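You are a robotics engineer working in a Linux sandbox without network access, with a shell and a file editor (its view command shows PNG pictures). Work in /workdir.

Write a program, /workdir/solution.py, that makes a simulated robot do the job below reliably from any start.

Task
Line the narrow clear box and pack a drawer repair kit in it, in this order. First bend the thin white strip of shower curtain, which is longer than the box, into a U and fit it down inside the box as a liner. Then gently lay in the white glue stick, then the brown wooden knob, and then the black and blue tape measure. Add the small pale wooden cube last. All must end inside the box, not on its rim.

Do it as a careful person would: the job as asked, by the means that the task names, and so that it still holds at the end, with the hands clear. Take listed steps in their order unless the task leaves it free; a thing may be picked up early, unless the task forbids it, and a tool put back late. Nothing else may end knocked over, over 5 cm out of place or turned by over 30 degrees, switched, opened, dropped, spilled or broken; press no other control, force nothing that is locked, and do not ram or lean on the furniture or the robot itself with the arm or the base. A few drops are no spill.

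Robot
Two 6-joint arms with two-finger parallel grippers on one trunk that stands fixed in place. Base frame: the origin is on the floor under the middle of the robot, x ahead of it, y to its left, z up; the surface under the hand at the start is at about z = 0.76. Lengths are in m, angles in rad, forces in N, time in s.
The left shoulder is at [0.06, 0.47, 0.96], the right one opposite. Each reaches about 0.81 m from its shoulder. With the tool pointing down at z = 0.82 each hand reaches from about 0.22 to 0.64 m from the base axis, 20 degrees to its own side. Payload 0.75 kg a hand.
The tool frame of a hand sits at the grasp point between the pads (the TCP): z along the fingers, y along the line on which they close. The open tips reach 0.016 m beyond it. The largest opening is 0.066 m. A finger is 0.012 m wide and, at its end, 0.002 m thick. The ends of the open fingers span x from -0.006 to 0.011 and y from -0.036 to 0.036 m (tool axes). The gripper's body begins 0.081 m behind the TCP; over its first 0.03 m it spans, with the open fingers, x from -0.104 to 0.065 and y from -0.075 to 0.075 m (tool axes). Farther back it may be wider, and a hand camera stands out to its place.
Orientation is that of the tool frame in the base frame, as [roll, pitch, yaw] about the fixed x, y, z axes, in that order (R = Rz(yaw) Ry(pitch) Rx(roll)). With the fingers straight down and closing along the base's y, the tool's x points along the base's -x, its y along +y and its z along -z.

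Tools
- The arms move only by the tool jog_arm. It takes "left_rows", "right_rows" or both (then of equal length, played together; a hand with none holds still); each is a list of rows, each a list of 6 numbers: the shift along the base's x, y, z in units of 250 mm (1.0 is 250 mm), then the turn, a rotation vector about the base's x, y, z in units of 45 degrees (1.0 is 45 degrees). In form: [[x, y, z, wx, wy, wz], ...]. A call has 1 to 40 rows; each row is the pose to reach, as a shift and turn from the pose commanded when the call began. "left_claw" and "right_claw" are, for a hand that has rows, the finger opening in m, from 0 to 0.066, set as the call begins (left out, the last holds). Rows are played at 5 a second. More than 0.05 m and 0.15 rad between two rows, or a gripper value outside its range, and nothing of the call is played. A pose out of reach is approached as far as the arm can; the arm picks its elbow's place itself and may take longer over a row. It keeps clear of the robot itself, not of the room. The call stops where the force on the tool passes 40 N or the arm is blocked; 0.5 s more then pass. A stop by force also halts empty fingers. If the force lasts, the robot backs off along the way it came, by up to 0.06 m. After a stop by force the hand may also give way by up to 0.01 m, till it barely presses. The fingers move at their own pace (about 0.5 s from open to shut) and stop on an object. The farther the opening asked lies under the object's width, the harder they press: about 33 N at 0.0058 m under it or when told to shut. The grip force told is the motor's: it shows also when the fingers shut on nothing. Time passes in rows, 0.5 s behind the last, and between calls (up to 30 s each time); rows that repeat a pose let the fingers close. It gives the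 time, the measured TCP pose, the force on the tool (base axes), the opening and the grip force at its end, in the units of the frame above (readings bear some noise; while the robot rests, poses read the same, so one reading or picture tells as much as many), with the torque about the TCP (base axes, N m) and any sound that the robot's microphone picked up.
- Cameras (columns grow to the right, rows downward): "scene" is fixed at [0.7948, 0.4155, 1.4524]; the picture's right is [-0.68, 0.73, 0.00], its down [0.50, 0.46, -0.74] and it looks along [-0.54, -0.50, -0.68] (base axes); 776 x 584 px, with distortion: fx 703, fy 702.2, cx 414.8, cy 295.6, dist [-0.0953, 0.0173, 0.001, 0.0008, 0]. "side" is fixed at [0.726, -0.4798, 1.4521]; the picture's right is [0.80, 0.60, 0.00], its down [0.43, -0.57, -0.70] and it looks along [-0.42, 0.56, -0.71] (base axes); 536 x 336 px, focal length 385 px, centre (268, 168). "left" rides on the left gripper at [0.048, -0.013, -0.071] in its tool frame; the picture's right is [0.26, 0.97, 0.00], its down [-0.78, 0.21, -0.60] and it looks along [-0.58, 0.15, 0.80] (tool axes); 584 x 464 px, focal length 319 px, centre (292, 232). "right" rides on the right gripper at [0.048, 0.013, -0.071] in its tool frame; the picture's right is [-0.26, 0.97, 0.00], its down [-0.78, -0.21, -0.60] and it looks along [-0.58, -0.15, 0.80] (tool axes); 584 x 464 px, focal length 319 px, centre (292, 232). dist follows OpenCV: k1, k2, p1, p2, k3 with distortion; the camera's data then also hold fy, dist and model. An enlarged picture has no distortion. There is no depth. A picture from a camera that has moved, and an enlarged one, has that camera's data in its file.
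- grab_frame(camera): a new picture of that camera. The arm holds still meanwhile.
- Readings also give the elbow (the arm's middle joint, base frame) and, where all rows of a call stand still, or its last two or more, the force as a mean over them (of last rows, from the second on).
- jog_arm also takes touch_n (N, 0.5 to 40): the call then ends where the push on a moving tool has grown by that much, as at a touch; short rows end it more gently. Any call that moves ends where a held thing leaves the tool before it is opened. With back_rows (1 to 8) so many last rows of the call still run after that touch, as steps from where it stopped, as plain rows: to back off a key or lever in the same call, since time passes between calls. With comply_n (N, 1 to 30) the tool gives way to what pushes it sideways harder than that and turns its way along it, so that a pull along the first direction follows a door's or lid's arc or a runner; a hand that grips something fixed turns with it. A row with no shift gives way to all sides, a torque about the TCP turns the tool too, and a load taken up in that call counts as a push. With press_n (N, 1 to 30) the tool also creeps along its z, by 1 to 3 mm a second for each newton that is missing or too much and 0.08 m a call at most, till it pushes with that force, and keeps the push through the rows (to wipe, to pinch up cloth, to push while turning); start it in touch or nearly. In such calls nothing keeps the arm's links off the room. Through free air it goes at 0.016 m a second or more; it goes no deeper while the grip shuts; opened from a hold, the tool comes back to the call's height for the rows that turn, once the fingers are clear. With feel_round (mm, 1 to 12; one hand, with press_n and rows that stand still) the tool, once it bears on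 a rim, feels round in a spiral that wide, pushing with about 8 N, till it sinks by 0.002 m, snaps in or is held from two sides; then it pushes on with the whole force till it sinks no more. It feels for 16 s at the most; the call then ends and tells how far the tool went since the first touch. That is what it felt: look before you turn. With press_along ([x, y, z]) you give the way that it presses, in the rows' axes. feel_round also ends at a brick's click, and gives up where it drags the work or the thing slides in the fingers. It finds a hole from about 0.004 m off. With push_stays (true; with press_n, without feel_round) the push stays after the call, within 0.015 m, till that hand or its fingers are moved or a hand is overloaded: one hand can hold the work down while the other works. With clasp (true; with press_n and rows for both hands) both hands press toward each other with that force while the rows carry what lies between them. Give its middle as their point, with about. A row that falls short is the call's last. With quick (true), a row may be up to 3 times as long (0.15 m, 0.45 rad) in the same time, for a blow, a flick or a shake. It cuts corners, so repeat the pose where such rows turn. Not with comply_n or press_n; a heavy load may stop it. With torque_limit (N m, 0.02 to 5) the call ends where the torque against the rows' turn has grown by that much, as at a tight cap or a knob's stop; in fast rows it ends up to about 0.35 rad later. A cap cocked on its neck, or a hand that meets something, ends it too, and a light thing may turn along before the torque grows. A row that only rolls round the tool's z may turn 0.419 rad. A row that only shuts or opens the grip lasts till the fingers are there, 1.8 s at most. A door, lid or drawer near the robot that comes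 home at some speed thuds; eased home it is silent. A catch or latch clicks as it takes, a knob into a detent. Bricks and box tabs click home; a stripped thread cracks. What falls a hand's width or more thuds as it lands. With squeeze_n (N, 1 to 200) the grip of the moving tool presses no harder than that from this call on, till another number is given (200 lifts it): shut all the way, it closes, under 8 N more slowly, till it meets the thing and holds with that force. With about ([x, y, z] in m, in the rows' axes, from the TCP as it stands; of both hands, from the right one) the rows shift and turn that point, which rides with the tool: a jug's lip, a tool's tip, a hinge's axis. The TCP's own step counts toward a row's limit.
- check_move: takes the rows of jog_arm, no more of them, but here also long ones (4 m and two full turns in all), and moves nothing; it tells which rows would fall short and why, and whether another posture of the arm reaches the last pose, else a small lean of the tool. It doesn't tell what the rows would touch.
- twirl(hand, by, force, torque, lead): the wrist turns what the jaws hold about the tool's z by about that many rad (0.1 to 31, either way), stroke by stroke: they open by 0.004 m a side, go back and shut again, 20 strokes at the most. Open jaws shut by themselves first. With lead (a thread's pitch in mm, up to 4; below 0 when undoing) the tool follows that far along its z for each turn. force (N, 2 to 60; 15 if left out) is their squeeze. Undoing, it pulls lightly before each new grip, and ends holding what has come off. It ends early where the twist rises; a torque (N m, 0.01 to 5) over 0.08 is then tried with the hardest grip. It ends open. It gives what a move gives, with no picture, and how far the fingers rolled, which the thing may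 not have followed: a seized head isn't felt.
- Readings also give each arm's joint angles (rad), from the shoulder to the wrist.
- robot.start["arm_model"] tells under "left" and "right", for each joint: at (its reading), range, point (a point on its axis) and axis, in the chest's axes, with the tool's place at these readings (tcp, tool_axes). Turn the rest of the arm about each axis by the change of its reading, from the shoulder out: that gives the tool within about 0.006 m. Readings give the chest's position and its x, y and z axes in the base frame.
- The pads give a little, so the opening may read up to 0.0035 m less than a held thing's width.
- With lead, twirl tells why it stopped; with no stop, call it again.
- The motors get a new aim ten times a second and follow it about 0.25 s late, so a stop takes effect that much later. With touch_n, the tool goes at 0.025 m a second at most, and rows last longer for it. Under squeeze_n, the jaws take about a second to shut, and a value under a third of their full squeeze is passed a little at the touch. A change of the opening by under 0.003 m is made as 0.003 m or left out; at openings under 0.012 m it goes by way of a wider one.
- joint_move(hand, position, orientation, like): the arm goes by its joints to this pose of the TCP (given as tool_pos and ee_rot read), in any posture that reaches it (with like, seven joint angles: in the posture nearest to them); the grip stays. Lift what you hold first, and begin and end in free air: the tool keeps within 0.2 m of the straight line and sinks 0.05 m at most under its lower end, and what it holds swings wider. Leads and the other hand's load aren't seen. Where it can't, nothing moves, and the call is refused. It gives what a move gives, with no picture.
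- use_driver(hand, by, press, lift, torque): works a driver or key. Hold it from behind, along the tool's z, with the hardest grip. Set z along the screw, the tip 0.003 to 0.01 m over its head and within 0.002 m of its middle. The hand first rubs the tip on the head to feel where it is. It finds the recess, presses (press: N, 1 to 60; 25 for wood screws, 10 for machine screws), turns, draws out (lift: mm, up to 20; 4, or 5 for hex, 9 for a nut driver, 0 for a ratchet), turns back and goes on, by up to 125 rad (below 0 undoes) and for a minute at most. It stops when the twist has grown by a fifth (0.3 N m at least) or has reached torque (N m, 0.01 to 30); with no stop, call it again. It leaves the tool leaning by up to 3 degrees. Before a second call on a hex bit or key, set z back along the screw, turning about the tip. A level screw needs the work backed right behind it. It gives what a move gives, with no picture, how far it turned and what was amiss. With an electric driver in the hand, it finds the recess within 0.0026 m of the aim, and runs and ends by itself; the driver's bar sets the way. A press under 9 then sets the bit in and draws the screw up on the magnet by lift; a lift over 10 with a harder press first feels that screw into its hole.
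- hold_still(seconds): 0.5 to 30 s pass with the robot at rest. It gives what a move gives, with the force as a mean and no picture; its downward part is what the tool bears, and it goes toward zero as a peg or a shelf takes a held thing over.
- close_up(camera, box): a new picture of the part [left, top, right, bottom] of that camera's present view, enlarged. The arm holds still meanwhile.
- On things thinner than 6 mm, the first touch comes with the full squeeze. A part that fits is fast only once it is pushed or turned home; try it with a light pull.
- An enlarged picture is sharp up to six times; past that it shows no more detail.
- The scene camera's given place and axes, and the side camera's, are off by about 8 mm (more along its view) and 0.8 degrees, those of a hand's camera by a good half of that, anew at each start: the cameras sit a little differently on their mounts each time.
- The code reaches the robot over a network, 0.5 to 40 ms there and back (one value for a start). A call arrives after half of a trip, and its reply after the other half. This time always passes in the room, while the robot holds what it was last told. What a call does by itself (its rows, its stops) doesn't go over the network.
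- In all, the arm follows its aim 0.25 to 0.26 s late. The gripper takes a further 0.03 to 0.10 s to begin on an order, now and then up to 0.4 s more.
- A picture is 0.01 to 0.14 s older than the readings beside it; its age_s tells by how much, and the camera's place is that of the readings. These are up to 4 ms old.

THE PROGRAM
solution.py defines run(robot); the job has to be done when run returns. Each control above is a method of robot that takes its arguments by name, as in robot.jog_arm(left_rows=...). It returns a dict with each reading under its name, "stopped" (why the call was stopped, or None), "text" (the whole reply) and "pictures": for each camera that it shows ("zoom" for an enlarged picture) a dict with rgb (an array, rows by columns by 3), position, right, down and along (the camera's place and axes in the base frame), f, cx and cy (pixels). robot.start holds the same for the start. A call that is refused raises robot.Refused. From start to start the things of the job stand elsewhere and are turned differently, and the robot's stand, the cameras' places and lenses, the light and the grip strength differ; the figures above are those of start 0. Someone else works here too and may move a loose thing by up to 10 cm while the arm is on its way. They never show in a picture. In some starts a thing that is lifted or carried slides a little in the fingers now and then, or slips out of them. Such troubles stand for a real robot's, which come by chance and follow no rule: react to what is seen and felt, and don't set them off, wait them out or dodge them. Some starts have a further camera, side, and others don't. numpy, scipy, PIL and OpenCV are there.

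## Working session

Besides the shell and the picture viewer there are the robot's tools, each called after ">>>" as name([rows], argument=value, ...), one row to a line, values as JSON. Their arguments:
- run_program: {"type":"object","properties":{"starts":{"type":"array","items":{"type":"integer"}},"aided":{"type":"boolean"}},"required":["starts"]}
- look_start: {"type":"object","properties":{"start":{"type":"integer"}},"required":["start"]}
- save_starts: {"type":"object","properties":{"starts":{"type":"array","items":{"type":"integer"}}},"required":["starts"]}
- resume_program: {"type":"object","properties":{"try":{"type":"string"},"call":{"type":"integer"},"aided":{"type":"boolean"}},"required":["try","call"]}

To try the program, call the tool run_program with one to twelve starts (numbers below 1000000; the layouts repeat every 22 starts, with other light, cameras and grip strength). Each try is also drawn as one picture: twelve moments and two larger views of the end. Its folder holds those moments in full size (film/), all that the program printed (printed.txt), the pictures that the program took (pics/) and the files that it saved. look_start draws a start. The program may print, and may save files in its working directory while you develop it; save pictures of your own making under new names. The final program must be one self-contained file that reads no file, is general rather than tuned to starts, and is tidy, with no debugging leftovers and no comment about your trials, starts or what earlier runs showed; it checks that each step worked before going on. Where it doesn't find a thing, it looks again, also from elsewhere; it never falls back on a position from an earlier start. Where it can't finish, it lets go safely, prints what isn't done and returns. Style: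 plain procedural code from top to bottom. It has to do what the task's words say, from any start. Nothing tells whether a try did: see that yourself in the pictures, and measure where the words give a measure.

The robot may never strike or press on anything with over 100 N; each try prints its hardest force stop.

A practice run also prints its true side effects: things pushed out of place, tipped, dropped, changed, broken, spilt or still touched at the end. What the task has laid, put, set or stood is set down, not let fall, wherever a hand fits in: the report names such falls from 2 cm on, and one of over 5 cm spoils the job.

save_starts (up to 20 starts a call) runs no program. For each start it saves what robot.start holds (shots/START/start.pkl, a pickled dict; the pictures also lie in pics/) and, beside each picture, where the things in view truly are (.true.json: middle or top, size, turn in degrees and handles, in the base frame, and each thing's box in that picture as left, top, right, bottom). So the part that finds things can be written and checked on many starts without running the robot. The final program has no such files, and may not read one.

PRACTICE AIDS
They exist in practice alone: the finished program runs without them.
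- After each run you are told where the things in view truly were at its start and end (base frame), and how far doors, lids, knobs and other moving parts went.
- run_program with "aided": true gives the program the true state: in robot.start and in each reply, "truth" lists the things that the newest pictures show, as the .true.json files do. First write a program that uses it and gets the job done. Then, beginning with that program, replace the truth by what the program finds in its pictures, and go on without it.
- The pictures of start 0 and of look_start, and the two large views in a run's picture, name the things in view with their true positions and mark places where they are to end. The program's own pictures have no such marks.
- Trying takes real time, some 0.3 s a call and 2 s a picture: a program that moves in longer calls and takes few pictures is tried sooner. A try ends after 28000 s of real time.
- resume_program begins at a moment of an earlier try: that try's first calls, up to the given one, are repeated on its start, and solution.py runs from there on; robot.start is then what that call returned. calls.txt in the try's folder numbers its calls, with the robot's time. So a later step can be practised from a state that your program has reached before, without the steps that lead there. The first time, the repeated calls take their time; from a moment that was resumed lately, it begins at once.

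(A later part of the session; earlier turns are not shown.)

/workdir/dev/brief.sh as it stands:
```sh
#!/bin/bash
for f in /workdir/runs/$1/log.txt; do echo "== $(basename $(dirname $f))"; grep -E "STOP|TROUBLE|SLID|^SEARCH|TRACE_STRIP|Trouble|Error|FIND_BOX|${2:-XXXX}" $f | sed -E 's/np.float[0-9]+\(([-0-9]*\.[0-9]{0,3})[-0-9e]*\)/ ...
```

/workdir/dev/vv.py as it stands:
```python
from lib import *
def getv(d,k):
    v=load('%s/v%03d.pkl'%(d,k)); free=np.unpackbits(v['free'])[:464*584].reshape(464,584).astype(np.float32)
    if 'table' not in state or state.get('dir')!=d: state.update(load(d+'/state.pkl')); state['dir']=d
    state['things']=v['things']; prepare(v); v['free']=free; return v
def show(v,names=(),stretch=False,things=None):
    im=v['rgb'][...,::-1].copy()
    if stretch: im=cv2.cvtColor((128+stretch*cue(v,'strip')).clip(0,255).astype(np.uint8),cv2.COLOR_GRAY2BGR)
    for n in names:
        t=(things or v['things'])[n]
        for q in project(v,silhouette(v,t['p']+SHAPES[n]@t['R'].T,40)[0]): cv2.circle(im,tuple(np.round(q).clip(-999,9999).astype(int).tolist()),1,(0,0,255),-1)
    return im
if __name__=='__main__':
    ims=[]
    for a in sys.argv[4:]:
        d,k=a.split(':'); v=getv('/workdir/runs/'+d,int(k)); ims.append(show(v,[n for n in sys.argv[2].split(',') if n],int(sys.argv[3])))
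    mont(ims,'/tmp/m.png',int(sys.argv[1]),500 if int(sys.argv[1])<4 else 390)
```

>>> run_program(starts=[155,156,157,158,159,160,161,162,163,164,165,166], aided=true)

```text
start 155: the program ran to its end; ended at 363 s after 301 calls; force stops 0; side effects: none; picture: runs/053_start155/film.png
truly, at the start (base frame, m): shower curtain scrap middle [0.37, -0.2, 0.761], its own corners [[0.264, -0.178, 0.76], [0.268, -0.238, 0.76], [0.476, -0.222, 0.76], [0.472, -0.162, 0.76]], 100% lying open; ring box top [0.4, 0.0, 0.764], turned -90.0 degrees; glue stick middle [0.28, 0.0, 0.774], turned 0.0 degrees; old wooden knob middle [0.28, 0.208, 0.773], turned 29.0 degrees; tape measure middle [0.42, 0.253, 0.793], turned -13.0 degrees; wooden block middle [0.287, -0.392, 0.772], turned 116.0 degrees; ring box middle [0.4, 0.0, 0.79], turned -90.0 degrees; gem cluster middle [0.524, -0.178, 0.763], turned -15.0 degrees; gem cluster middle [0.552, -0.116, 0.763], turned -70.0 degrees; trial board middle [0.28, 0.0, 0.764], turned -90.0 degrees; gem cluster middle [0.537, -0.337, 0.763], turned 40.0 degrees; gem cluster middle [0.562, -0.396, 0.763], turned -82.0 degrees; clear gem middle [0.549, 0.047, 0.767], turned -8.0 degrees; clear gem middle [0.528, 0.063, 0.767], turned -137.0 degrees; clear gem middle [0.557, 0.071, 0.767], turned -133.0 degrees; white dish middle [0.555, 0.075, 0.773], turned -90.0 degrees
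truly, at the end (base frame, m): shower curtain scrap middle [0.4, -0.005, 0.776], its own corners [[0.374, -0.068, 0.811], [0.422, -0.068, 0.811], [0.429, 0.06, 0.805], [0.375, 0.065, 0.804]], 70% lying open; ring box top [0.399, -0.001, 0.764], turned -91.0 degrees; glue stick middle [0.38, -0.001, 0.77], turned -1.0 degrees; old wooden knob middle [0.403, -0.04, 0.778], turned 102.0 degrees; tape measure middle [0.404, 0.019, 0.798], turned -91.0 degrees; wooden block middle [0.403, -0.039, 0.803], turned 180.0 degrees; ring box middle [0.399, -0.001, 0.79], turned -91.0 degrees; orange gem middle [0.53, 0.242, 0.767], turned 91.0 degrees; black gem middle [0.532, 0.205, 0.767], turned 67.0 degrees; gem cluster middle [0.537, -0.337, 0.763], turned 40.0 degrees; gem cluster middle [0.524, -0.178, 0.763], turned -15.0 degrees; black gem middle [0.552, 0.231, 0.767], turned -136.0 degrees; blue dish middle [0.555, 0.225, 0.773], turned -90.0 degrees; blue gem middle [0.563, 0.252, 0.767], turned -90.0 degrees; orange gem middle [0.559, 0.209, 0.767], turned -83.0 degrees; green dish middle [0.555, 0.375, 0.773], turned -90.0 degrees

start 156: the program ran to its end; ended at 332 s after 280 calls; force stops 0; side effects: none; picture: runs/053_start156/film.png
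truly, at the start (base frame, m): shower curtain scrap middle [0.37, -0.2, 0.761], its own corners [[0.264, -0.178, 0.76], [0.268, -0.238, 0.76], [0.476, -0.222, 0.76], [0.472, -0.162, 0.76]], 100% lying open; ring box top [0.407, 0.002, 0.764], turned -97.0 degrees; glue stick middle [0.28, 0.0, 0.774], turned 0.0 degrees; old wooden knob middle [0.307, 0.18, 0.773], turned 177.0 degrees; tape measure middle [0.407, 0.311, 0.793], turned 20.0 degrees; wooden block middle [0.342, -0.266, 0.772], turned 161.0 degrees; ring box middle [0.407, 0.002, 0.79], turned -97.0 degrees; trial board middle [0.28, 0.0, 0.764], turned -90.0 degrees; gem cluster middle [0.524, -0.178, 0.763], turned -15.0 degrees; black gem middle [0.532, 0.205, 0.767], turned 67.0 degrees; clear gem middle [0.536, 0.088, 0.767], turned 155.0 degrees; clear gem middle [0.528, 0.063, 0.767], turned -137.0 degrees; orange gem middle [0.53, 0.242, 0.767], turned 91.0 degrees; white dish middle [0.555, 0.075, 0.773], turned -90.0 degrees; blue dish middle [0.555, 0.225, 0.773], turned -90.0 degrees; black gem middle [0.552, 0.231, 0.767], turned -136.0 degrees
truly, at the end (base frame, m): shower curtain scrap middle [0.404, -0.004, 0.771], its own corners [[0.375, -0.047, 0.778], [0.412, -0.042, 0.791], [0.44, 0.062, 0.798], [0.387, 0.067, 0.8]], 68% lying open; ring box top [0.407, 0.002, 0.764], turned -97.0 degrees; glue stick middle [0.428, 0.002, 0.77], turned -4.0 degrees; old wooden knob middle [0.401, -0.038, 0.778], turned -136.0 degrees; tape measure middle [0.407, 0.024, 0.798], turned -94.0 degrees; wooden block middle [0.402, -0.039, 0.803], turned -170.0 degrees; ring box middle [0.407, 0.002, 0.79], turned -97.0 degrees; orange gem middle [0.53, 0.242, 0.767], turned 91.0 degrees; gem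 cluster middle [0.537, -0.337, 0.763], turned 40.0 degrees; black gem middle [0.532, 0.205, 0.767], turned 67.0 degrees; gem cluster middle [0.524, -0.178, 0.763], turned -15.0 degrees; black gem middle [0.552, 0.231, 0.767], turned -136.0 degrees; blue dish middle [0.555, 0.225, 0.773], turned -90.0 degrees; blue gem middle [0.563, 0.252, 0.767], turned -90.0 degrees; orange gem middle [0.559, 0.209, 0.767], turned -83.0 degrees; green dish middle [0.555, 0.375, 0.773], turned -90.0 degrees

start 157: the program ran to its end; ended at 367 s after 306 calls; force stops 0; side effects: none; picture: runs/053_start157/film.png
truly, at the start (base frame, m): shower curtain scrap middle [0.37, -0.2, 0.761], its own corners [[0.264, -0.178, 0.76], [0.268, -0.238, 0.76], [0.476, -0.222, 0.76], [0.472, -0.162, 0.76]], 100% lying open; ring box top [0.404, 0.019, 0.764], turned 97.0 degrees; glue stick middle [0.28, 0.0, 0.774], turned 0.0 degrees; old wooden knob middle [0.393, 0.16, 0.773], turned 146.0 degrees; tape measure middle [0.322, 0.232, 0.793], turned -104.0 degrees; wooden block middle [0.235, -0.369, 0.772], turned 129.0 degrees; ring box middle [0.404, 0.019, 0.79], turned 97.0 degrees; black gem middle [0.532, 0.205, 0.767], turned 67.0 degrees; orange gem middle [0.53, 0.242, 0.767], turned 91.0 degrees; trial board middle [0.28, 0.0, 0.764], turned -90.0 degrees; blue dish middle [0.555, 0.225, 0.773], turned -90.0 degrees; black gem middle [0.552, 0.231, 0.767], turned -136.0 degrees; clear gem middle [0.536, 0.088, 0.767], turned 155.0 degrees; orange gem middle [0.559, 0.209, 0.767], turned -83.0 degrees; clear gem middle [0.528, 0.063, 0.767], turned -137.0 degrees; blue gem middle [0.563, 0.252, 0.767], turned -90.0 degrees
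truly, at the end (base frame, m): shower curtain scrap middle [0.404, 0.016, 0.775], its own corners [[0.39, -0.051, 0.811], [0.439, -0.039, 0.807], [0.422, 0.085, 0.802], [0.367, 0.079, 0.803]], 69% lying open; ring box top [0.402, 0.019, 0.764], turned 98.0 degrees; glue stick middle [0.422, 0.023, 0.77], turned 9.0 degrees; old wooden knob middle [0.405, -0.018, 0.778], turned -162.0 degrees; tape measure middle [0.394, 0.042, 0.798], turned -83.0 degrees; wooden block middle [0.401, -0.018, 0.803], turned 22.0 degrees; ring box middle [0.402, 0.019, 0.79], turned 98.0 degrees; orange gem middle [0.53, 0.242, 0.767], turned 91.0 degrees; gem cluster middle [0.524, -0.178, 0.763], turned -15.0 degrees; black gem middle [0.532, 0.205, 0.767], turned 67.0 degrees; gem cluster middle [0.537, -0.337, 0.763], turned 40.0 degrees; black gem middle [0.552, 0.231, 0.767], turned -136.0 degrees; blue dish middle [0.555, 0.225, 0.773], turned -90.0 degrees; blue gem middle [0.563, 0.252, 0.767], turned -90.0 degrees; green dish middle [0.555, 0.375, 0.773], turned -90.0 degrees; orange gem middle [0.559, 0.209, 0.767], turned -83.0 degrees

start 158: the program ran to its end; ended at 339 s after 296 calls; force stops 0; side effects: none; picture: runs/053_start158/film.png
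truly, at the start (base frame, m): shower curtain scrap middle [0.42, -0.25, 0.761], its own corners [[0.313, -0.228, 0.76], [0.318, -0.288, 0.76], [0.526, -0.272, 0.76], [0.522, -0.212, 0.76]], 100% lying open; ring box top [0.45, -0.05, 0.764], turned -90.0 degrees; glue stick middle [0.33, -0.05, 0.774], turned 0.0 degrees; old wooden knob middle [0.356, 0.239, 0.773], turned 145.0 degrees; tape measure middle [0.447, 0.085, 0.793], turned 90.0 degrees; wooden block middle [0.446, -0.483, 0.772], turned -96.0 degrees; ring box middle [0.45, -0.05, 0.79], turned -90.0 degrees; trial board middle [0.33, -0.05, 0.764], turned -90.0 degrees; gem cluster middle [0.574, -0.228, 0.763], turned -15.0 degrees; gem cluster middle [0.602, -0.166, 0.763], turned -70.0 degrees; clear gem middle [0.578, 0.013, 0.767], turned -137.0 degrees; clear gem middle [0.599, -0.003, 0.767], turned -8.0 degrees; gem cluster middle [0.587, -0.387, 0.763], turned 40.0 degrees; clear gem middle [0.586, 0.038, 0.767], turned 154.0 degrees; white dish middle [0.605, 0.025, 0.773], turned -90.0 degrees; clear gem middle [0.607, 0.021, 0.767], turned -133.0 degrees
truly, at the end (base frame, m): shower curtain scrap middle [0.45, -0.055, 0.776], its own corners [[0.429, -0.121, 0.817], [0.476, -0.115, 0.805], [0.479, 0.005, 0.8], [0.429, 0.02, 0.801]], 69% lying open; ring box top [0.45, -0.05, 0.764], turned -90.0 degrees; glue stick middle [0.47, -0.052, 0.77], turned -1.0 degrees; old wooden knob middle [0.446, -0.085, 0.778], turned -150.0 degrees; tape measure middle [0.448, -0.027, 0.798], turned 87.0 degrees; wooden block middle [0.444, -0.084, 0.803], turned -1.0 degrees; ring box middle [0.45, -0.05, 0.79], turned -90.0 degrees; orange gem middle [0.58, 0.192, 0.767], turned 91.0 degrees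; gem cluster middle [0.587, -0.387, 0.763], turned 40.0 degrees; gem cluster middle [0.574, -0.228, 0.763], turned -15.0 degrees; black gem middle [0.582, 0.155, 0.767], turned 67.0 degrees; black gem middle [0.602, 0.181, 0.767], turned -136.0 degrees; blue dish middle [0.605, 0.175, 0.773], turned -90.0 degrees; blue gem middle [0.613, 0.202, 0.767], turned -90.0 degrees; green dish middle [0.605, 0.325, 0.773], turned -90.0 degrees; orange gem middle [0.609, 0.159, 0.767], turned -83.0 degrees

start 159: the program ran to its end; ended at 384 s after 320 calls; force stops 0; side effects: none; picture: runs/053_start159/film.png
truly, at the start (base frame, m): shower curtain scrap middle [0.37, -0.2, 0.761], its own corners [[0.264, -0.178, 0.76], [0.268, -0.238, 0.76], [0.476, -0.222, 0.76], [0.472, -0.162, 0.76]], 100% lying open; ring box top [0.412, -0.018, 0.764], turned 98.0 degrees; glue stick middle [0.28, 0.0, 0.774], turned 0.0 degrees; old wooden knob middle [0.256, 0.269, 0.773], turned -5.0 degrees; tape measure middle [0.416, 0.145, 0.793], turned 153.0 degrees; wooden block middle [0.296, -0.331, 0.772], turned -88.0 degrees; ring box middle [0.412, -0.018, 0.79], turned 98.0 degrees; trial board middle [0.28, 0.0, 0.764], turned -90.0 degrees; clear gem middle [0.528, 0.063, 0.767], turned -137.0 degrees; clear gem middle [0.536, 0.088, 0.767], turned 154.0 degrees; white dish middle [0.555, 0.075, 0.773], turned -90.0 degrees; clear gem middle [0.549, 0.047, 0.767], turned -8.0 degrees; clear gem middle [0.557, 0.071, 0.767], turned -133.0 degrees; black gem middle [0.532, 0.205, 0.767], turned 67.0 degrees; clear gem middle [0.564, 0.093, 0.767], turned -67.0 degrees; orange gem middle [0.53, 0.242, 0.767], turned 91.0 degrees
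truly, at the end (base frame, m): shower curtain scrap middle [0.414, -0.024, 0.775], its own corners [[0.399, -0.09, 0.816], [0.443, -0.081, 0.813], [0.434, 0.044, 0.801], [0.381, 0.046, 0.8]], 69% lying open; ring box top [0.412, -0.018, 0.764], turned 98.0 degrees; glue stick middle [0.438, -0.016, 0.77], turned -169.0 degrees; old wooden knob middle [0.41, -0.057, 0.778], turned 110.0 degrees; tape measure middle [0.407, 0.0, 0.798], turned 97.0 degrees; wooden block middle [0.413, -0.054, 0.803], turned 8.0 degrees; ring box middle [0.412, -0.018, 0.79], turned 98.0 degrees; orange gem middle [0.53, 0.242, 0.767], turned 91.0 degrees; black gem middle [0.532, 0.205, 0.767], turned 67.0 degrees; gem cluster middle [0.537, -0.337, 0.763], turned 40.0 degrees; black gem middle [0.552, 0.231, 0.767], turned -136.0 degrees; blue dish middle [0.555, 0.225, 0.773], turned -90.0 degrees; blue gem middle [0.563, 0.252, 0.767], turned -90.0 degrees; gem cluster middle [0.524, -0.178, 0.763], turned -15.0 degrees; orange gem middle [0.559, 0.209, 0.767], turned -83.0 degrees; black gem middle [0.579, 0.223, 0.767], turned 165.0 degrees

start 160: the program ran to its end; ended at 479 s after 388 calls; force stops 0; side effects: none; picture: runs/053_start160/film.png
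truly, at the start (base frame, m): shower curtain scrap middle [0.37, -0.2, 0.761], its own corners [[0.264, -0.178, 0.76], [0.268, -0.238, 0.76], [0.476, -0.222, 0.76], [0.472, -0.162, 0.76]], 100% lying open; ring box top [0.4, 0.0, 0.764], turned -90.0 degrees; glue stick middle [0.28, 0.0, 0.774], turned 0.0 degrees; old wooden knob middle [0.268, 0.176, 0.773], turned -113.0 degrees; tape measure middle [0.416, 0.237, 0.793], turned 65.0 degrees; wooden block middle [0.339, -0.269, 0.772], turned 163.0 degrees; ring box middle [0.4, 0.0, 0.79], turned -90.0 degrees; trial board middle [0.28, 0.0, 0.764], turned -90.0 degrees; clear gem middle [0.528, 0.063, 0.767], turned -137.0 degrees; clear gem middle [0.536, 0.088, 0.767], turned 154.0 degrees; black gem middle [0.532, 0.205, 0.767], turned 67.0 degrees; orange gem middle [0.53, 0.242, 0.767], turned 91.0 degrees; white dish middle [0.555, 0.075, 0.773], turned -90.0 degrees; clear gem middle [0.549, 0.047, 0.767], turned -8.0 degrees; clear gem middle [0.557, 0.071, 0.767], turned -133.0 degrees; clear gem middle [0.564, 0.093, 0.767], turned -67.0 degrees
truly, at the end (base frame, m): shower curtain scrap middle [0.398, -0.005, 0.773], its own corners [[0.37, -0.056, 0.778], [0.403, -0.068, 0.81], [0.426, 0.065, 0.798], [0.372, 0.061, 0.801]], 69% lying open; ring box top [0.401, 0.0, 0.764], turned -90.0 degrees; glue stick middle [0.38, 0.0, 0.77], turned 180.0 degrees; old wooden knob middle [0.409, -0.038, 0.778], turned -30.0 degrees; tape measure middle [0.405, 0.022, 0.798], turned 89.0 degrees; wooden block middle [0.379, -0.037, 0.786], turned 99.0 degrees; ring box middle [0.401, 0.0, 0.79], turned -90.0 degrees; orange gem middle [0.53, 0.242, 0.767], turned 91.0 degrees; black gem middle [0.532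, 0.205, 0.767], turned 67.0 degrees; black gem middle [0.552, 0.231, 0.767], turned -136.0 degrees; blue dish middle [0.555, 0.225, 0.773], turned -90.0 degrees; blue gem middle [0.563, 0.252, 0.767], turned -90.0 degrees; orange gem middle [0.559, 0.209, 0.767], turned -83.0 degrees; green dish middle [0.555, 0.375, 0.773], turned -90.0 degrees; gem cluster middle [0.537, -0.337, 0.763], turned 40.0 degrees; black gem middle [0.579, 0.223, 0.767], turned 165.0 degrees
truly, parts that move: glue gun switch slides from 0 (shut) to 10 (open) mm: 0 at the start, 0 to 0 on the way, 0 at the end

start 161: the program ran to its end; ended at 353 s after 285 calls; force stops 0; side effects: none; picture: runs/053_start161/film.png
truly, at the start (base frame, m): shower curtain scrap middle [0.37, -0.2, 0.761], its own corners [[0.264, -0.178, 0.76], [0.268, -0.238, 0.76], [0.476, -0.222, 0.76], [0.472, -0.162, 0.76]], 100% lying open; ring box top [0.4, 0.0, 0.764], turned -90.0 degrees; glue stick middle [0.28, 0.0, 0.774], turned 0.0 degrees; old wooden knob middle [0.365, 0.235, 0.773], turned 61.0 degrees; tape measure middle [0.361, 0.147, 0.793], turned -176.0 degrees; wooden block middle [0.38, -0.338, 0.772], turned -83.0 degrees; ring box middle [0.4, 0.0, 0.79], turned -90.0 degrees; black gem middle [0.532, 0.205, 0.767], turned 67.0 degrees; orange gem middle [0.53, 0.242, 0.767], turned 91.0 degrees; black gem middle [0.552, 0.231, 0.767], turned -136.0 degrees; blue dish middle [0.555, 0.225, 0.773], turned -90.0 degrees; orange gem middle [0.559, 0.209, 0.767], turned -83.0 degrees; blue gem middle [0.563, 0.252, 0.767], turned -90.0 degrees; clear gem middle [0.536, 0.088, 0.767], turned 155.0 degrees; clear gem middle [0.528, 0.063, 0.767], turned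 -137.0 degrees; black gem middle [0.579, 0.223, 0.767], turned 165.0 degrees
truly, at the end (base frame, m): shower curtain scrap middle [0.401, -0.003, 0.776], its own corners [[0.374, -0.065, 0.804], [0.419, -0.073, 0.815], [0.426, 0.065, 0.806], [0.371, 0.062, 0.806]], 69% lying open; ring box top [0.4, 0.0, 0.764], turned -90.0 degrees; glue stick middle [0.419, 0.0, 0.77], turned 1.0 degrees; old wooden knob middle [0.397, -0.039, 0.778], turned 92.0 degrees; tape measure middle [0.397, 0.019, 0.798], turned 91.0 degrees; wooden block middle [0.397, -0.038, 0.803], turned -3.0 degrees; ring box middle [0.4, 0.0, 0.79], turned -90.0 degrees; orange gem middle [0.53, 0.242, 0.767], turned 91.0 degrees; black gem middle [0.532, 0.205, 0.767], turned 67.0 degrees; gem cluster middle [0.537, -0.337, 0.763], turned 40.0 degrees; gem cluster middle [0.524, -0.178, 0.763], turned -15.0 degrees; black gem middle [0.552, 0.231, 0.767], turned -136.0 degrees; blue dish middle [0.555, 0.225, 0.773], turned -90.0 degrees; blue gem middle [0.563, 0.252, 0.767], turned -90.0 degrees; orange gem middle [0.559, 0.209, 0.767], turned -83.0 degrees; green dish middle [0.555, 0.375, 0.773], turned -90.0 degrees

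start 162: the program ran to its end; ended at 342 s after 296 calls; force stops 0; side effects: none; picture: runs/053_start162/film.png
truly, at the start (base frame, m): shower curtain scrap middle [0.37, -0.2, 0.761], its own corners [[0.264, -0.178, 0.76], [0.268, -0.238, 0.76], [0.476, -0.222, 0.76], [0.472, -0.162, 0.76]], 100% lying open; ring box top [0.408, -0.045, 0.764], turned 100.0 degrees; glue stick middle [0.28, 0.0, 0.774], turned 0.0 degrees; old wooden knob middle [0.315, 0.176, 0.773], turned 58.0 degrees; tape measure middle [0.443, 0.179, 0.793], turned -78.0 degrees; wooden block middle [0.354, -0.292, 0.772], turned 98.0 degrees; ring box middle [0.408, -0.045, 0.79], turned 100.0 degrees; trial board middle [0.28, 0.0, 0.764], turned -90.0 degrees; gem cluster middle [0.524, -0.178, 0.763], turned -15.0 degrees; gem cluster middle [0.537, -0.337, 0.763], turned 40.0 degrees; clear gem middle [0.528, 0.063, 0.767], turned -137.0 degrees; clear gem middle [0.536, 0.088, 0.767], turned 154.0 degrees; black gem middle [0.532, 0.205, 0.767], turned 67.0 degrees; gem cluster middle [0.552, -0.116, 0.763], turned -70.0 degrees; white dish middle [0.555, 0.075, 0.773], turned -90.0 degrees; clear gem middle [0.549, 0.047, 0.767], turned -8.0 degrees
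truly, at the end (base frame, m): shower curtain scrap middle [0.409, -0.054, 0.776], its own corners [[0.396, -0.118, 0.822], [0.444, -0.108, 0.814], [0.426, 0.02, 0.798], [0.372, 0.014, 0.795]], 70% lying open; ring box top [0.408, -0.045, 0.764], turned 100.0 degrees; glue stick middle [0.389, -0.046, 0.77], turned -166.0 degrees; old wooden knob middle [0.422, -0.084, 0.778], turned 134.0 degrees; tape measure middle [0.405, -0.024, 0.798], turned -76.0 degrees; wooden block middle [0.421, -0.084, 0.803], turned 100.0 degrees; ring box middle [0.408, -0.045, 0.79], turned 100.0 degrees; gem cluster middle [0.537, -0.337, 0.763], turned 40.0 degrees; orange gem middle [0.53, 0.242, 0.767], turned 91.0 degrees; black gem middle [0.532, 0.205, 0.767], turned 67.0 degrees; black gem middle [0.552, 0.231, 0.767], turned -136.0 degrees; blue dish middle [0.555, 0.225, 0.773], turned -90.0 degrees; orange gem middle [0.559, 0.209, 0.767], turned -83.0 degrees; blue gem middle [0.563, 0.252, 0.767], turned -90.0 degrees; gem cluster middle [0.524, -0.178, 0.763], turned -15.0 degrees; gem cluster middle [0.562, -0.396, 0.763], turned -82.0 degrees

start 163: the program ran to its end; ended at 389 s after 321 calls; force stops 0; side effects: none; picture: runs/053_start163/film.png
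truly, at the start (base frame, m): shower curtain scrap middle [0.37, -0.15, 0.761], its own corners [[0.264, -0.128, 0.76], [0.268, -0.188, 0.76], [0.476, -0.172, 0.76], [0.472, -0.112, 0.76]], 100% lying open; ring box top [0.4, 0.05, 0.764], turned -90.0 degrees; glue stick middle [0.28, 0.05, 0.774], turned 0.0 degrees; old wooden knob middle [0.278, 0.33, 0.773], turned 89.0 degrees; tape measure middle [0.444, 0.32, 0.793], turned 0.0 degrees; wooden block middle [0.255, -0.248, 0.772], turned 109.0 degrees; ring box middle [0.4, 0.05, 0.79], turned -90.0 degrees; trial board middle [0.28, 0.05, 0.764], turned -90.0 degrees; gem cluster middle [0.524, -0.128, 0.763], turned -15.0 degrees; gem cluster middle [0.552, -0.066, 0.763], turned -70.0 degrees; clear gem middle [0.528, 0.113, 0.767], turned -137.0 degrees; clear gem middle [0.536, 0.138, 0.767], turned 155.0 degrees; black gem middle [0.532, 0.255, 0.767], turned 67.0 degrees; white dish middle [0.555, 0.125, 0.773], turned -90.0 degrees; clear gem middle [0.549, 0.097, 0.767], turned -8.0 degrees; clear gem middle [0.557, 0.121, 0.767], turned -133.0 degrees
truly, at the end (base frame, m): shower curtain scrap middle [0.401, 0.046, 0.776], its own corners [[0.376, -0.018, 0.817], [0.423, -0.018, 0.811], [0.431, 0.11, 0.806], [0.376, 0.116, 0.804]], 70% lying open; ring box top [0.4, 0.05, 0.764], turned -90.0 degrees; glue stick middle [0.421, 0.049, 0.77], turned 0.0 degrees; old wooden knob middle [0.398, 0.013, 0.778], turned 48.0 degrees; tape measure middle [0.399, 0.07, 0.798], turned -90.0 degrees; wooden block middle [0.397, 0.011, 0.803], turned 89.0 degrees; ring box middle [0.4, 0.05, 0.79], turned -90.0 degrees; orange gem middle [0.53, 0.292, 0.767], turned 91.0 degrees; black gem middle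 [0.532, 0.255, 0.767], turned 67.0 degrees; gem cluster middle [0.537, -0.287, 0.763], turned 40.0 degrees; black gem middle [0.552, 0.281, 0.767], turned -136.0 degrees; blue dish middle [0.555, 0.275, 0.773], turned -90.0 degrees; blue gem middle [0.563, 0.302, 0.767], turned -90.0 degrees; orange gem middle [0.559, 0.259, 0.767], turned -83.0 degrees; gem cluster middle [0.524, -0.128, 0.763], turned -15.0 degrees; green dish middle [0.555, 0.425, 0.773], turned -90.0 degrees
truly, parts that move: glue gun switch slides from 0 (shut) to 10 (open) mm: 0 at the start, 0 to 0 on the way, 0 at the end

start 164: the program ran to its end; ended at 353 s after 297 calls; force stops 0; side effects: none; picture: runs/053_start164/film.png
truly, at the start (base frame, m): shower curtain scrap middle [0.37, -0.2, 0.761], its own corners [[0.264, -0.178, 0.76], [0.268, -0.238, 0.76], [0.476, -0.222, 0.76], [0.472, -0.162, 0.76]], 100% lying open; ring box top [0.415, -0.02, 0.764], turned -76.0 degrees; glue stick middle [0.28, 0.0, 0.774], turned 0.0 degrees; old wooden knob middle [0.333, 0.202, 0.773], turned -175.0 degrees; tape measure middle [0.332, 0.273, 0.793], turned 48.0 degrees; wooden block middle [0.274, -0.264, 0.772], turned 139.0 degrees; ring box middle [0.415, -0.02, 0.79], turned -76.0 degrees; trial board middle [0.28, 0.0, 0.764], turned -90.0 degrees; clear gem middle [0.528, 0.063, 0.767], turned -137.0 degrees; black gem middle [0.532, 0.205, 0.767], turned 67.0 degrees; clear gem middle [0.536, 0.088, 0.767], turned 155.0 degrees; orange gem middle [0.53, 0.242, 0.767], turned 91.0 degrees; white dish middle [0.555, 0.075, 0.773], turned -90.0 degrees; gem cluster middle [0.524, -0.178, 0.763], turned -15.0 degrees; clear gem middle [0.557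, 0.071, 0.767], turned -133.0 degrees; clear gem middle [0.549, 0.047, 0.767], turned -8.0 degrees
truly, at the end (base frame, m): shower curtain scrap middle [0.415, -0.023, 0.775], its own corners [[0.412, -0.094, 0.815], [0.455, -0.079, 0.808], [0.429, 0.045, 0.8], [0.376, 0.04, 0.804]], 69% lying open; ring box top [0.415, -0.02, 0.764], turned -76.0 degrees; glue stick middle [0.434, -0.013, 0.77], turned 16.0 degrees; old wooden knob middle [0.421, -0.057, 0.778], turned -95.0 degrees; tape measure middle [0.406, 0.003, 0.798], turned -74.0 degrees; wooden block middle [0.421, -0.056, 0.803], turned -167.0 degrees; ring box middle [0.415, -0.02, 0.79], turned -76.0 degrees; orange gem middle [0.53, 0.242, 0.767], turned 91.0 degrees; black gem middle [0.532, 0.205, 0.767], turned 67.0 degrees; gem cluster middle [0.537, -0.337, 0.763], turned 40.0 degrees; black gem middle [0.552, 0.231, 0.767], turned -136.0 degrees; blue dish middle [0.555, 0.225, 0.773], turned -90.0 degrees; gem cluster middle [0.524, -0.178, 0.763], turned -15.0 degrees; blue gem middle [0.563, 0.252, 0.767], turned -90.0 degrees; orange gem middle [0.559, 0.209, 0.767], turned -83.0 degrees; black gem middle [0.579, 0.223, 0.767], turned 165.0 degrees

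start 165: the program ran to its end; ended at 324 s after 275 calls; force stops 0; side effects: none; picture: runs/053_start165/film.png
truly, at the start (base frame, m): shower curtain scrap middle [0.37, -0.2, 0.761], its own corners [[0.264, -0.178, 0.76], [0.268, -0.238, 0.76], [0.476, -0.222, 0.76], [0.472, -0.162, 0.76]], 100% lying open; ring box top [0.416, 0.009, 0.764], turned -92.0 degrees; glue stick middle [0.28, 0.0, 0.774], turned 0.0 degrees; old wooden knob middle [0.302, 0.233, 0.773], turned -107.0 degrees; tape measure middle [0.434, 0.258, 0.793], turned 138.0 degrees; wooden block middle [0.299, -0.357, 0.772], turned -76.0 degrees; ring box middle [0.416, 0.009, 0.79], turned -92.0 degrees; trial board middle [0.28, 0.0, 0.764], turned -90.0 degrees; clear gem middle [0.528, 0.063, 0.767], turned -137.0 degrees; clear gem middle [0.536, 0.088, 0.767], turned 154.0 degrees; black gem middle [0.532, 0.205, 0.767], turned 67.0 degrees; white dish middle [0.555, 0.075, 0.773], turned -90.0 degrees; orange gem middle [0.53, 0.242, 0.767], turned 91.0 degrees; clear gem middle [0.549, 0.047, 0.767], turned -8.0 degrees; clear gem middle [0.557, 0.071, 0.767], turned -133.0 degrees; clear gem middle [0.564, 0.093, 0.767], turned -67.0 degrees
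truly, at the end (base frame, m): shower curtain scrap middle [0.416, 0.007, 0.774], its own corners [[0.391, -0.059, 0.81], [0.439, -0.056, 0.801], [0.449, 0.067, 0.806], [0.395, 0.077, 0.806]], 70% lying open; ring box top [0.416, 0.009, 0.764], turned -92.0 degrees; glue stick middle [0.44, 0.008, 0.77], turned -2.0 degrees; old wooden knob middle [0.41, -0.033, 0.778], turned -107.0 degrees; tape measure middle [0.416, 0.031, 0.798], turned 84.0 degrees; wooden block middle [0.412, -0.027, 0.803], turned -138.0 degrees; ring box middle [0.416, 0.009, 0.79], turned -92.0 degrees; orange gem middle [0.53, 0.242, 0.767], turned 91.0 degrees; black gem middle [0.532, 0.205, 0.767], turned 67.0 degrees; gem cluster middle [0.524, -0.178, 0.763], turned -15.0 degrees; black gem middle [0.552, 0.231, 0.767], turned -136.0 degrees; blue dish middle [0.555, 0.225, 0.773], turned -90.0 degrees; gem cluster middle [0.537, -0.337, 0.763], turned 40.0 degrees; blue gem middle [0.563, 0.252, 0.767], turned -90.0 degrees; orange gem middle [0.559, 0.209, 0.767], turned -83.0 degrees; green dish middle [0.555, 0.375, 0.773], turned -90.0 degrees

start 166: the program ran to its end; ended at 348 s after 292 calls; force stops 0; side effects: none; picture: runs/053_start166/film.png
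truly, at the start (base frame, m): shower curtain scrap middle [0.42, -0.15, 0.761], its own corners [[0.314, -0.128, 0.76], [0.318, -0.188, 0.76], [0.526, -0.172, 0.76], [0.522, -0.112, 0.76]], 100% lying open; ring box top [0.463, 0.02, 0.764], turned 100.0 degrees; glue stick middle [0.33, 0.05, 0.774], turned 0.0 degrees; old wooden knob middle [0.331, 0.224, 0.773], turned -45.0 degrees; tape measure middle [0.412, 0.243, 0.793], turned 69.0 degrees; wooden block middle [0.45, -0.229, 0.772], turned 47.0 degrees; ring box middle [0.463, 0.02, 0.79], turned 100.0 degrees; trial board middle [0.33, 0.05, 0.764], turned -90.0 degrees; gem cluster middle [0.574, -0.128, 0.763], turned -15.0 degrees; gem cluster middle [0.602, -0.066, 0.763], turned -70.0 degrees; gem cluster middle [0.587, -0.287, 0.763], turned 40.0 degrees; clear gem middle [0.578, 0.113, 0.767], turned -137.0 degrees; gem cluster middle [0.612, -0.346, 0.763], turned -82.0 degrees; clear gem middle [0.599, 0.097, 0.767], turned -8.0 degrees; clear gem middle [0.586, 0.138, 0.767], turned 154.0 degrees; clear gem middle [0.607, 0.121, 0.767], turned -133.0 degrees
truly, at the end (base frame, m): shower curtain scrap middle [0.461, 0.023, 0.776], its own corners [[0.452, -0.051, 0.808], [0.5, -0.039, 0.803], [0.479, 0.088, 0.814], [0.425, 0.079, 0.816]], 69% lying open; ring box top [0.463, 0.02, 0.764], turned 100.0 degrees; glue stick middle [0.481, 0.024, 0.77], turned 10.0 degrees; old wooden knob middle [0.465, -0.018, 0.778], turned 43.0 degrees; tape measure middle [0.456, 0.042, 0.798], turned 100.0 degrees; wooden block middle [0.465, -0.017, 0.803], turned 24.0 degrees; ring box middle [0.463, 0.02, 0.79], turned 100.0 degrees; orange gem middle [0.58, 0.292, 0.767], turned 91.0 degrees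; black gem middle [0.582, 0.255, 0.767], turned 67.0 degrees; gem cluster middle [0.587, -0.287, 0.763], turned 40.0 degrees; black gem middle [0.602, 0.281, 0.767], turned -136.0 degrees; blue dish middle [0.605, 0.275, 0.773], turned -90.0 degrees; orange gem middle [0.609, 0.259, 0.767], turned -83.0 degrees; blue gem middle [0.613, 0.302, 0.767], turned -90.0 degrees; gem cluster middle [0.574, -0.128, 0.763], turned -15.0 degrees; black gem middle [0.629, 0.273, 0.767], turned 165.0 degrees
truly, parts that move: glue gun switch slides from 0 (shut) to 10 (open) mm: 0 at the start, 0 to 0 on the way, 0 at the end
```

```bash
cd /workdir; dev/brief.sh '053*' '^OK' | cut -c1-200; cd dev; OMP_NUM_THREADS=1 python3 t10.py '053*'; cat t10.py; grep -n "look\|^[A-Z]" ../runs/053_start156/log.txt | cut -c1-190 | head -70
```

```text
== 053_start155
(0.009, 0.999);(4.163, 0.999);(0.004, 0.999);(4.163, 0.996);OK The box is lined and packed.;
== 053_start156
(0.004, 0.999);(0.006, 0.999);(0.004, 0.997);OK The box is lined and packed.;
== 053_start157
(0.012, 0.998);(4.163, 0.999);(0.001, 0.999);(4.163, 0.999);OK The box is lined and packed.;
== 053_start158
(0.004, 0.999);(0.003, 0.999);(4.163, 0.994);OK The box is lined and packed.;
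== 053_start159
(0.012, 0.999);(4.163, 0.999);(0.001, 0.999);(-0.004, 0.999);TROUBLE Packing the knob: the knob is not where it was;SEARCH knob #180;SEARCH -> knob;OK The box is lined and packed.;
== 053_start160
(0.012, 0.998);(0.004, 0.999);(0.010, 0.998);(0.004, 0.993);SEARCH cube #292;TROUBLE The cube was let go in the box and is not on the table, but it does not show clearly.;OK The box is lined and packe
== 053_start161
(0.028, 0.998);(-0.004, 0.998);(4.163, 0.999);(4.163, 0.997);OK The box is lined and packed.;
== 053_start162
(-0.002, 0.999);(-0.002, 0.999);(-0.004, 0.997);OK The box is lined and packed.;
== 053_start163
(0.016, 0.998);(4.163, 0.999);(-0.001, 0.999);(-0.005, 0.999);TROUBLE Packing the knob: the knob is not where it was;SEARCH knob #184;SEARCH -> knob;OK The box is lined and packed.;
== 053_start164
(0.012, 0.331);(0.003, 0.984);(0.004, 0.943);(-0.002, 0.997);OK The box is lined and packed.;
== 053_start165
(0.006, 0.999);(0.009, 0.999);(0.004, 0.997);OK The box is lined and packed.;
== 053_start166
(0.034, 0.615);(-0.004, 0.999);(0.004, 0.999);(4.163, 0.999);OK The box is lined and packed.;
155 strip -69/60 -69/57 far 50 | stick -64/52 -70/52 far 45 | knob -68/51 -67/51 far 45 | tape -67/51 -67/51 far 44 | cube -67/51 -66/51 far 44
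156 strip -71/63 -72/37 far 49 | stick -39/61 -67/60 far 42 | knob -51/19 -46/35 far 42 | tape -52/19 -47/35 far 39 | cube -52/18 -43/31 far 39
157 strip -66/57 -68/53 far 56 | stick -68/52 -64/47 far 47 | knob -69/51 -62/48 far 47 | tape -67/51 -62/47 far 42 | cube -67/51 -62/47 far 42
158 strip -69/63 -72/40 far 53 | stick -73/60 -61/44 far 45 | knob -71/56 -65/45 far 45 | tape -71/56 -65/45 far 40 | cube -71/56 -65/45 far 40
159 strip -73/63 -71/62 far 48 | stick -74/59 -63/51 far 43 | knob -70/55 -65/52 far 44 | tape -69/55 -66/52 far 40 | cube -69/55 -66/52 far 40
160 strip -68/63 -72/30 far 51 | stick -46/48 -71/28 far 44 | knob -38/38 -71/52 far 44 | tape -38/39 -72/52 far 39 | cube -56/18 -68/50 far 39
161 strip -60/43 -72/36 far 57 | stick -63/44 -73/53 far 49 | knob -65/44 -74/54 far 49 | tape -65/44 -73/54 far 46 | cube -65/44 -73/54 far 46
162 strip -76/63 -70/39 far 45 | stick -56/60 -73/51 far 39 | knob -66/60 -69/53 far 38 | tape -66/59 -68/52 far 37 | cube -69/61 -68/53 far 36
163 strip -66/59 -72/55 far 55 | stick -69/57 -68/52 far 47 | knob -68/56 -69/51 far 47 | tape -68/56 -68/51 far 45 | cube -68/56 -68/51 far 45
164 strip -73/61 -67/56 far 55 | stick -73/58 -64/49 far 47 | knob -71/54 -66/48 far 47 | tape -70/54 -66/48 far 42 | cube -71/54 -66/48 far 42
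165 strip -61/58 -62/59 far 59 | stick -63/55 -46/46 far 51 | knob -71/50 -63/41 far 50 | tape -68/50 -65/41 far 46 | cube -68/50 -64/41 far 46
166 strip -61/52 -73/49 far 62 | stick -69/49 -62/43 far 57 | knob -68/48 -65/43 far 57 | tape -68/48 -64/43 far 54 | cube -68/48 -64/43 far 54
from vv import *
for d in sorted(glob.glob('/workdir/runs/'+sys.argv[1])):
    F=sorted(glob.glob(d+'/v*.pkl')); V=[load(f) for f in F]
    out={}
    for v in V:
        T=v['truth']
        if not T or 'ring box' not in T or 'shower curtain scrap' not in T or v['held'] or (v['cur']=='strip' and v is not [w for w in V if w['cur']=='strip'][-2]): continue
        t=T['shower curtain scrap']; b=T['ring box']
        c=np.array(t['own_corners']); ya=np.radians(b['yaw']); a=np.array([np.cos(ya),np.sin(ya),0]); a*=np.sign(a[1]); x=np.cross(a,UP)
        L=np.c_[(c-b['centre'])@a,(c-b['centre'])@x,c[:,2]-0.76]*1e3
        L=L[np.lexsort((L[:,1],L[:,0]>0))]
        out[v['cur']]='%d/%d %d/%d far %d'%(L[0,0],L[0,2],L[1,0],L[1,2],L[2:,2].mean())
    print(d.split('start')[1],' | '.join(k[:5]+' '+o for k,o in out.items()))
7:LINE_BOX strip #73
8:PLAN_LINER  #73
9:PLAN_LINER -> ('right', 1, 1, 0.35)
10:PINCH_STRIP  #73
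14:  look 1 r  box [0.407, 0.002, 0.79] y-97.0 t0 strip [0.37, -0.2, 0.761] top 0.764
15:  look 2 l  box [0.407, 0.002, 0.79] y-97.0 t0 strip [0.37, -0.2, 0.761] top 0.764
23:DRAPE ('right', 1, 0.13999999999999999) #86
28:  look 3 l  box [0.407, 0.002, 0.79] y-97.0 t0 strip [0.409, 0.048, 0.855] top 0.923
29:TRACE_STRIP -> (np.float64(0.004500000000000046), np.float32(0.9994605))
32:SKEW_ON_RIM -> (np.float64(0.004500000000000046), np.float32(0.9994605))
35:  look 4 l  box [0.407, 0.002, 0.79] y-97.0 t0 strip [0.407, 0.031, 0.812] top 0.835
36:TRACE_STRIP -> (np.float64(0.006000000000000047), np.float32(0.99998635))
39:SKEW_ON_RIM -> (np.float64(0.006000000000000047), np.float32(0.99998635))
49:INSPECT  #108
52:  look 5 r  box [0.407, 0.002, 0.79] y-97.0 t0 strip [0.403, -0.002, 0.783] top 0.824
53:  look 6 l  box [0.407, 0.002, 0.79] y-97.0 t0 strip [0.403, -0.002, 0.783] top 0.824
56:TRACE_STRIP -> (np.float64(0.004500000000000046), np.float32(0.9974842))
57:PACK stick #114
58:TAKE ('stick', 'left', 'lean 0.00', 'cost 9.2 room 0.0120 0.0022', (-1, -1)) #114
62:  look 7 l  box [0.407, 0.002, 0.79] y-97.0 t0 stick [0.28, 0.0, 0.774] y0.0 t90
69:PUT ('stick',) #124
74:  look 8 r  box [0.407, 0.002, 0.79] y-97.0 t0 stick [0.404, 0.005, 0.84] y-7.0 t90
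75:  look 9 l  box [0.407, 0.002, 0.79] y-97.0 t0 stick [0.404, 0.005, 0.84] y-7.0 t90
81:LOWER room 0.0024 #134
93:INSPECT  #145
96:  look 10 l  box [0.407, 0.002, 0.79] y-97.0 t0 stick [0.424, 0.003, 0.77] y-6.0 t90
97:  look 11 r  box [0.407, 0.002, 0.79] y-97.0 t0 stick [0.424, 0.003, 0.77] y-6.0 t90
101:PACK knob #151
102:TAKE ('knob', 'left', 'lean 0.15', 'cost 2.4 room 0.0120 0.0069', (-1, -1)) #151
105:  look 12 l  box [0.407, 0.002, 0.79] y-97.0 t0 knob [0.307, 0.18, 0.773] y177.0 t0
112:PUT ('knob',) #163
117:  look 13 r  box [0.407, 0.002, 0.79] y-97.0 t0 knob [0.401, -0.026, 0.847] y-136.0 t7
118:  look 14 l  box [0.407, 0.002, 0.79] y-97.0 t0 knob [0.401, -0.026, 0.847] y-136.0 t7
124:LOWER room 0.0072 #175
135:INSPECT  #191
138:  look 15 l  box [0.407, 0.002, 0.79] y-97.0 t0 knob [0.401, -0.038, 0.778] y-137.0 t1
139:  look 16 r  box [0.407, 0.002, 0.79] y-97.0 t0 knob [0.401, -0.038, 0.778] y-137.0 t1
144:PACK tape #197
145:TAKE ('tape', 'left', 'lean 0.15', 'cost 9.5 room 0.0120 0.0019', (-1, -1)) #197
148:  look 17 l  box [0.407, 0.002, 0.79] y-97.0 t0 tape [0.407, 0.311, 0.793] y20.0 t1
155:PUT ('tape',) #211
160:  look 18 r  box [0.407, 0.002, 0.79] y-97.0 t0 tape [0.407, 0.024, 0.871] y-95.0 t1
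161:  look 19 l  box [0.407, 0.002, 0.79] y-97.0 t0 tape [0.407, 0.024, 0.871] y-95.0 t1
167:LOWER room 0.0019 #222
179:INSPECT  #234
182:  look 20 l  box [0.407, 0.002, 0.79] y-97.0 t0 tape [0.407, 0.024, 0.798] y-94.0 t1
183:  look 21 r  box [0.407, 0.002, 0.79] y-97.0 t0 tape [0.407, 0.024, 0.798] y-94.0 t1
188:PACK cube #240
189:TAKE ('cube', 'right', 'lean 0.00', 'cost 0.6 room 0.0120 0.0070', (-1, -1)) #240
193:  look 22 r  box [0.407, 0.002, 0.79] y-97.0 t0 cube [0.342, -0.266, 0.772] y161.0 t0
200:PUT ('cube',) #250
205:  look 23 l  box [0.407, 0.002, 0.79] y-97.0 t0 cube [0.402, -0.038, 0.877] y-171.0 t0
206:  look 24 r  box [0.407, 0.002, 0.79] y-97.0 t0 cube [0.402, -0.038, 0.876] y-171.0 t0
212:LOWER room 0.0070 #262
224:INSPECT  #273
227:  look 25 r  box [0.407, 0.002, 0.79] y-97.0 t0 cube [0.402, -0.039, 0.803] y-170.0 t0
228:  look 26 l  box [0.407, 0.002, 0.79] y-97.0 t0 cube [0.402, -0.039, 0.803] y-170.0 t0
234:OK The box is lined and packed.
235:END 331.5
```

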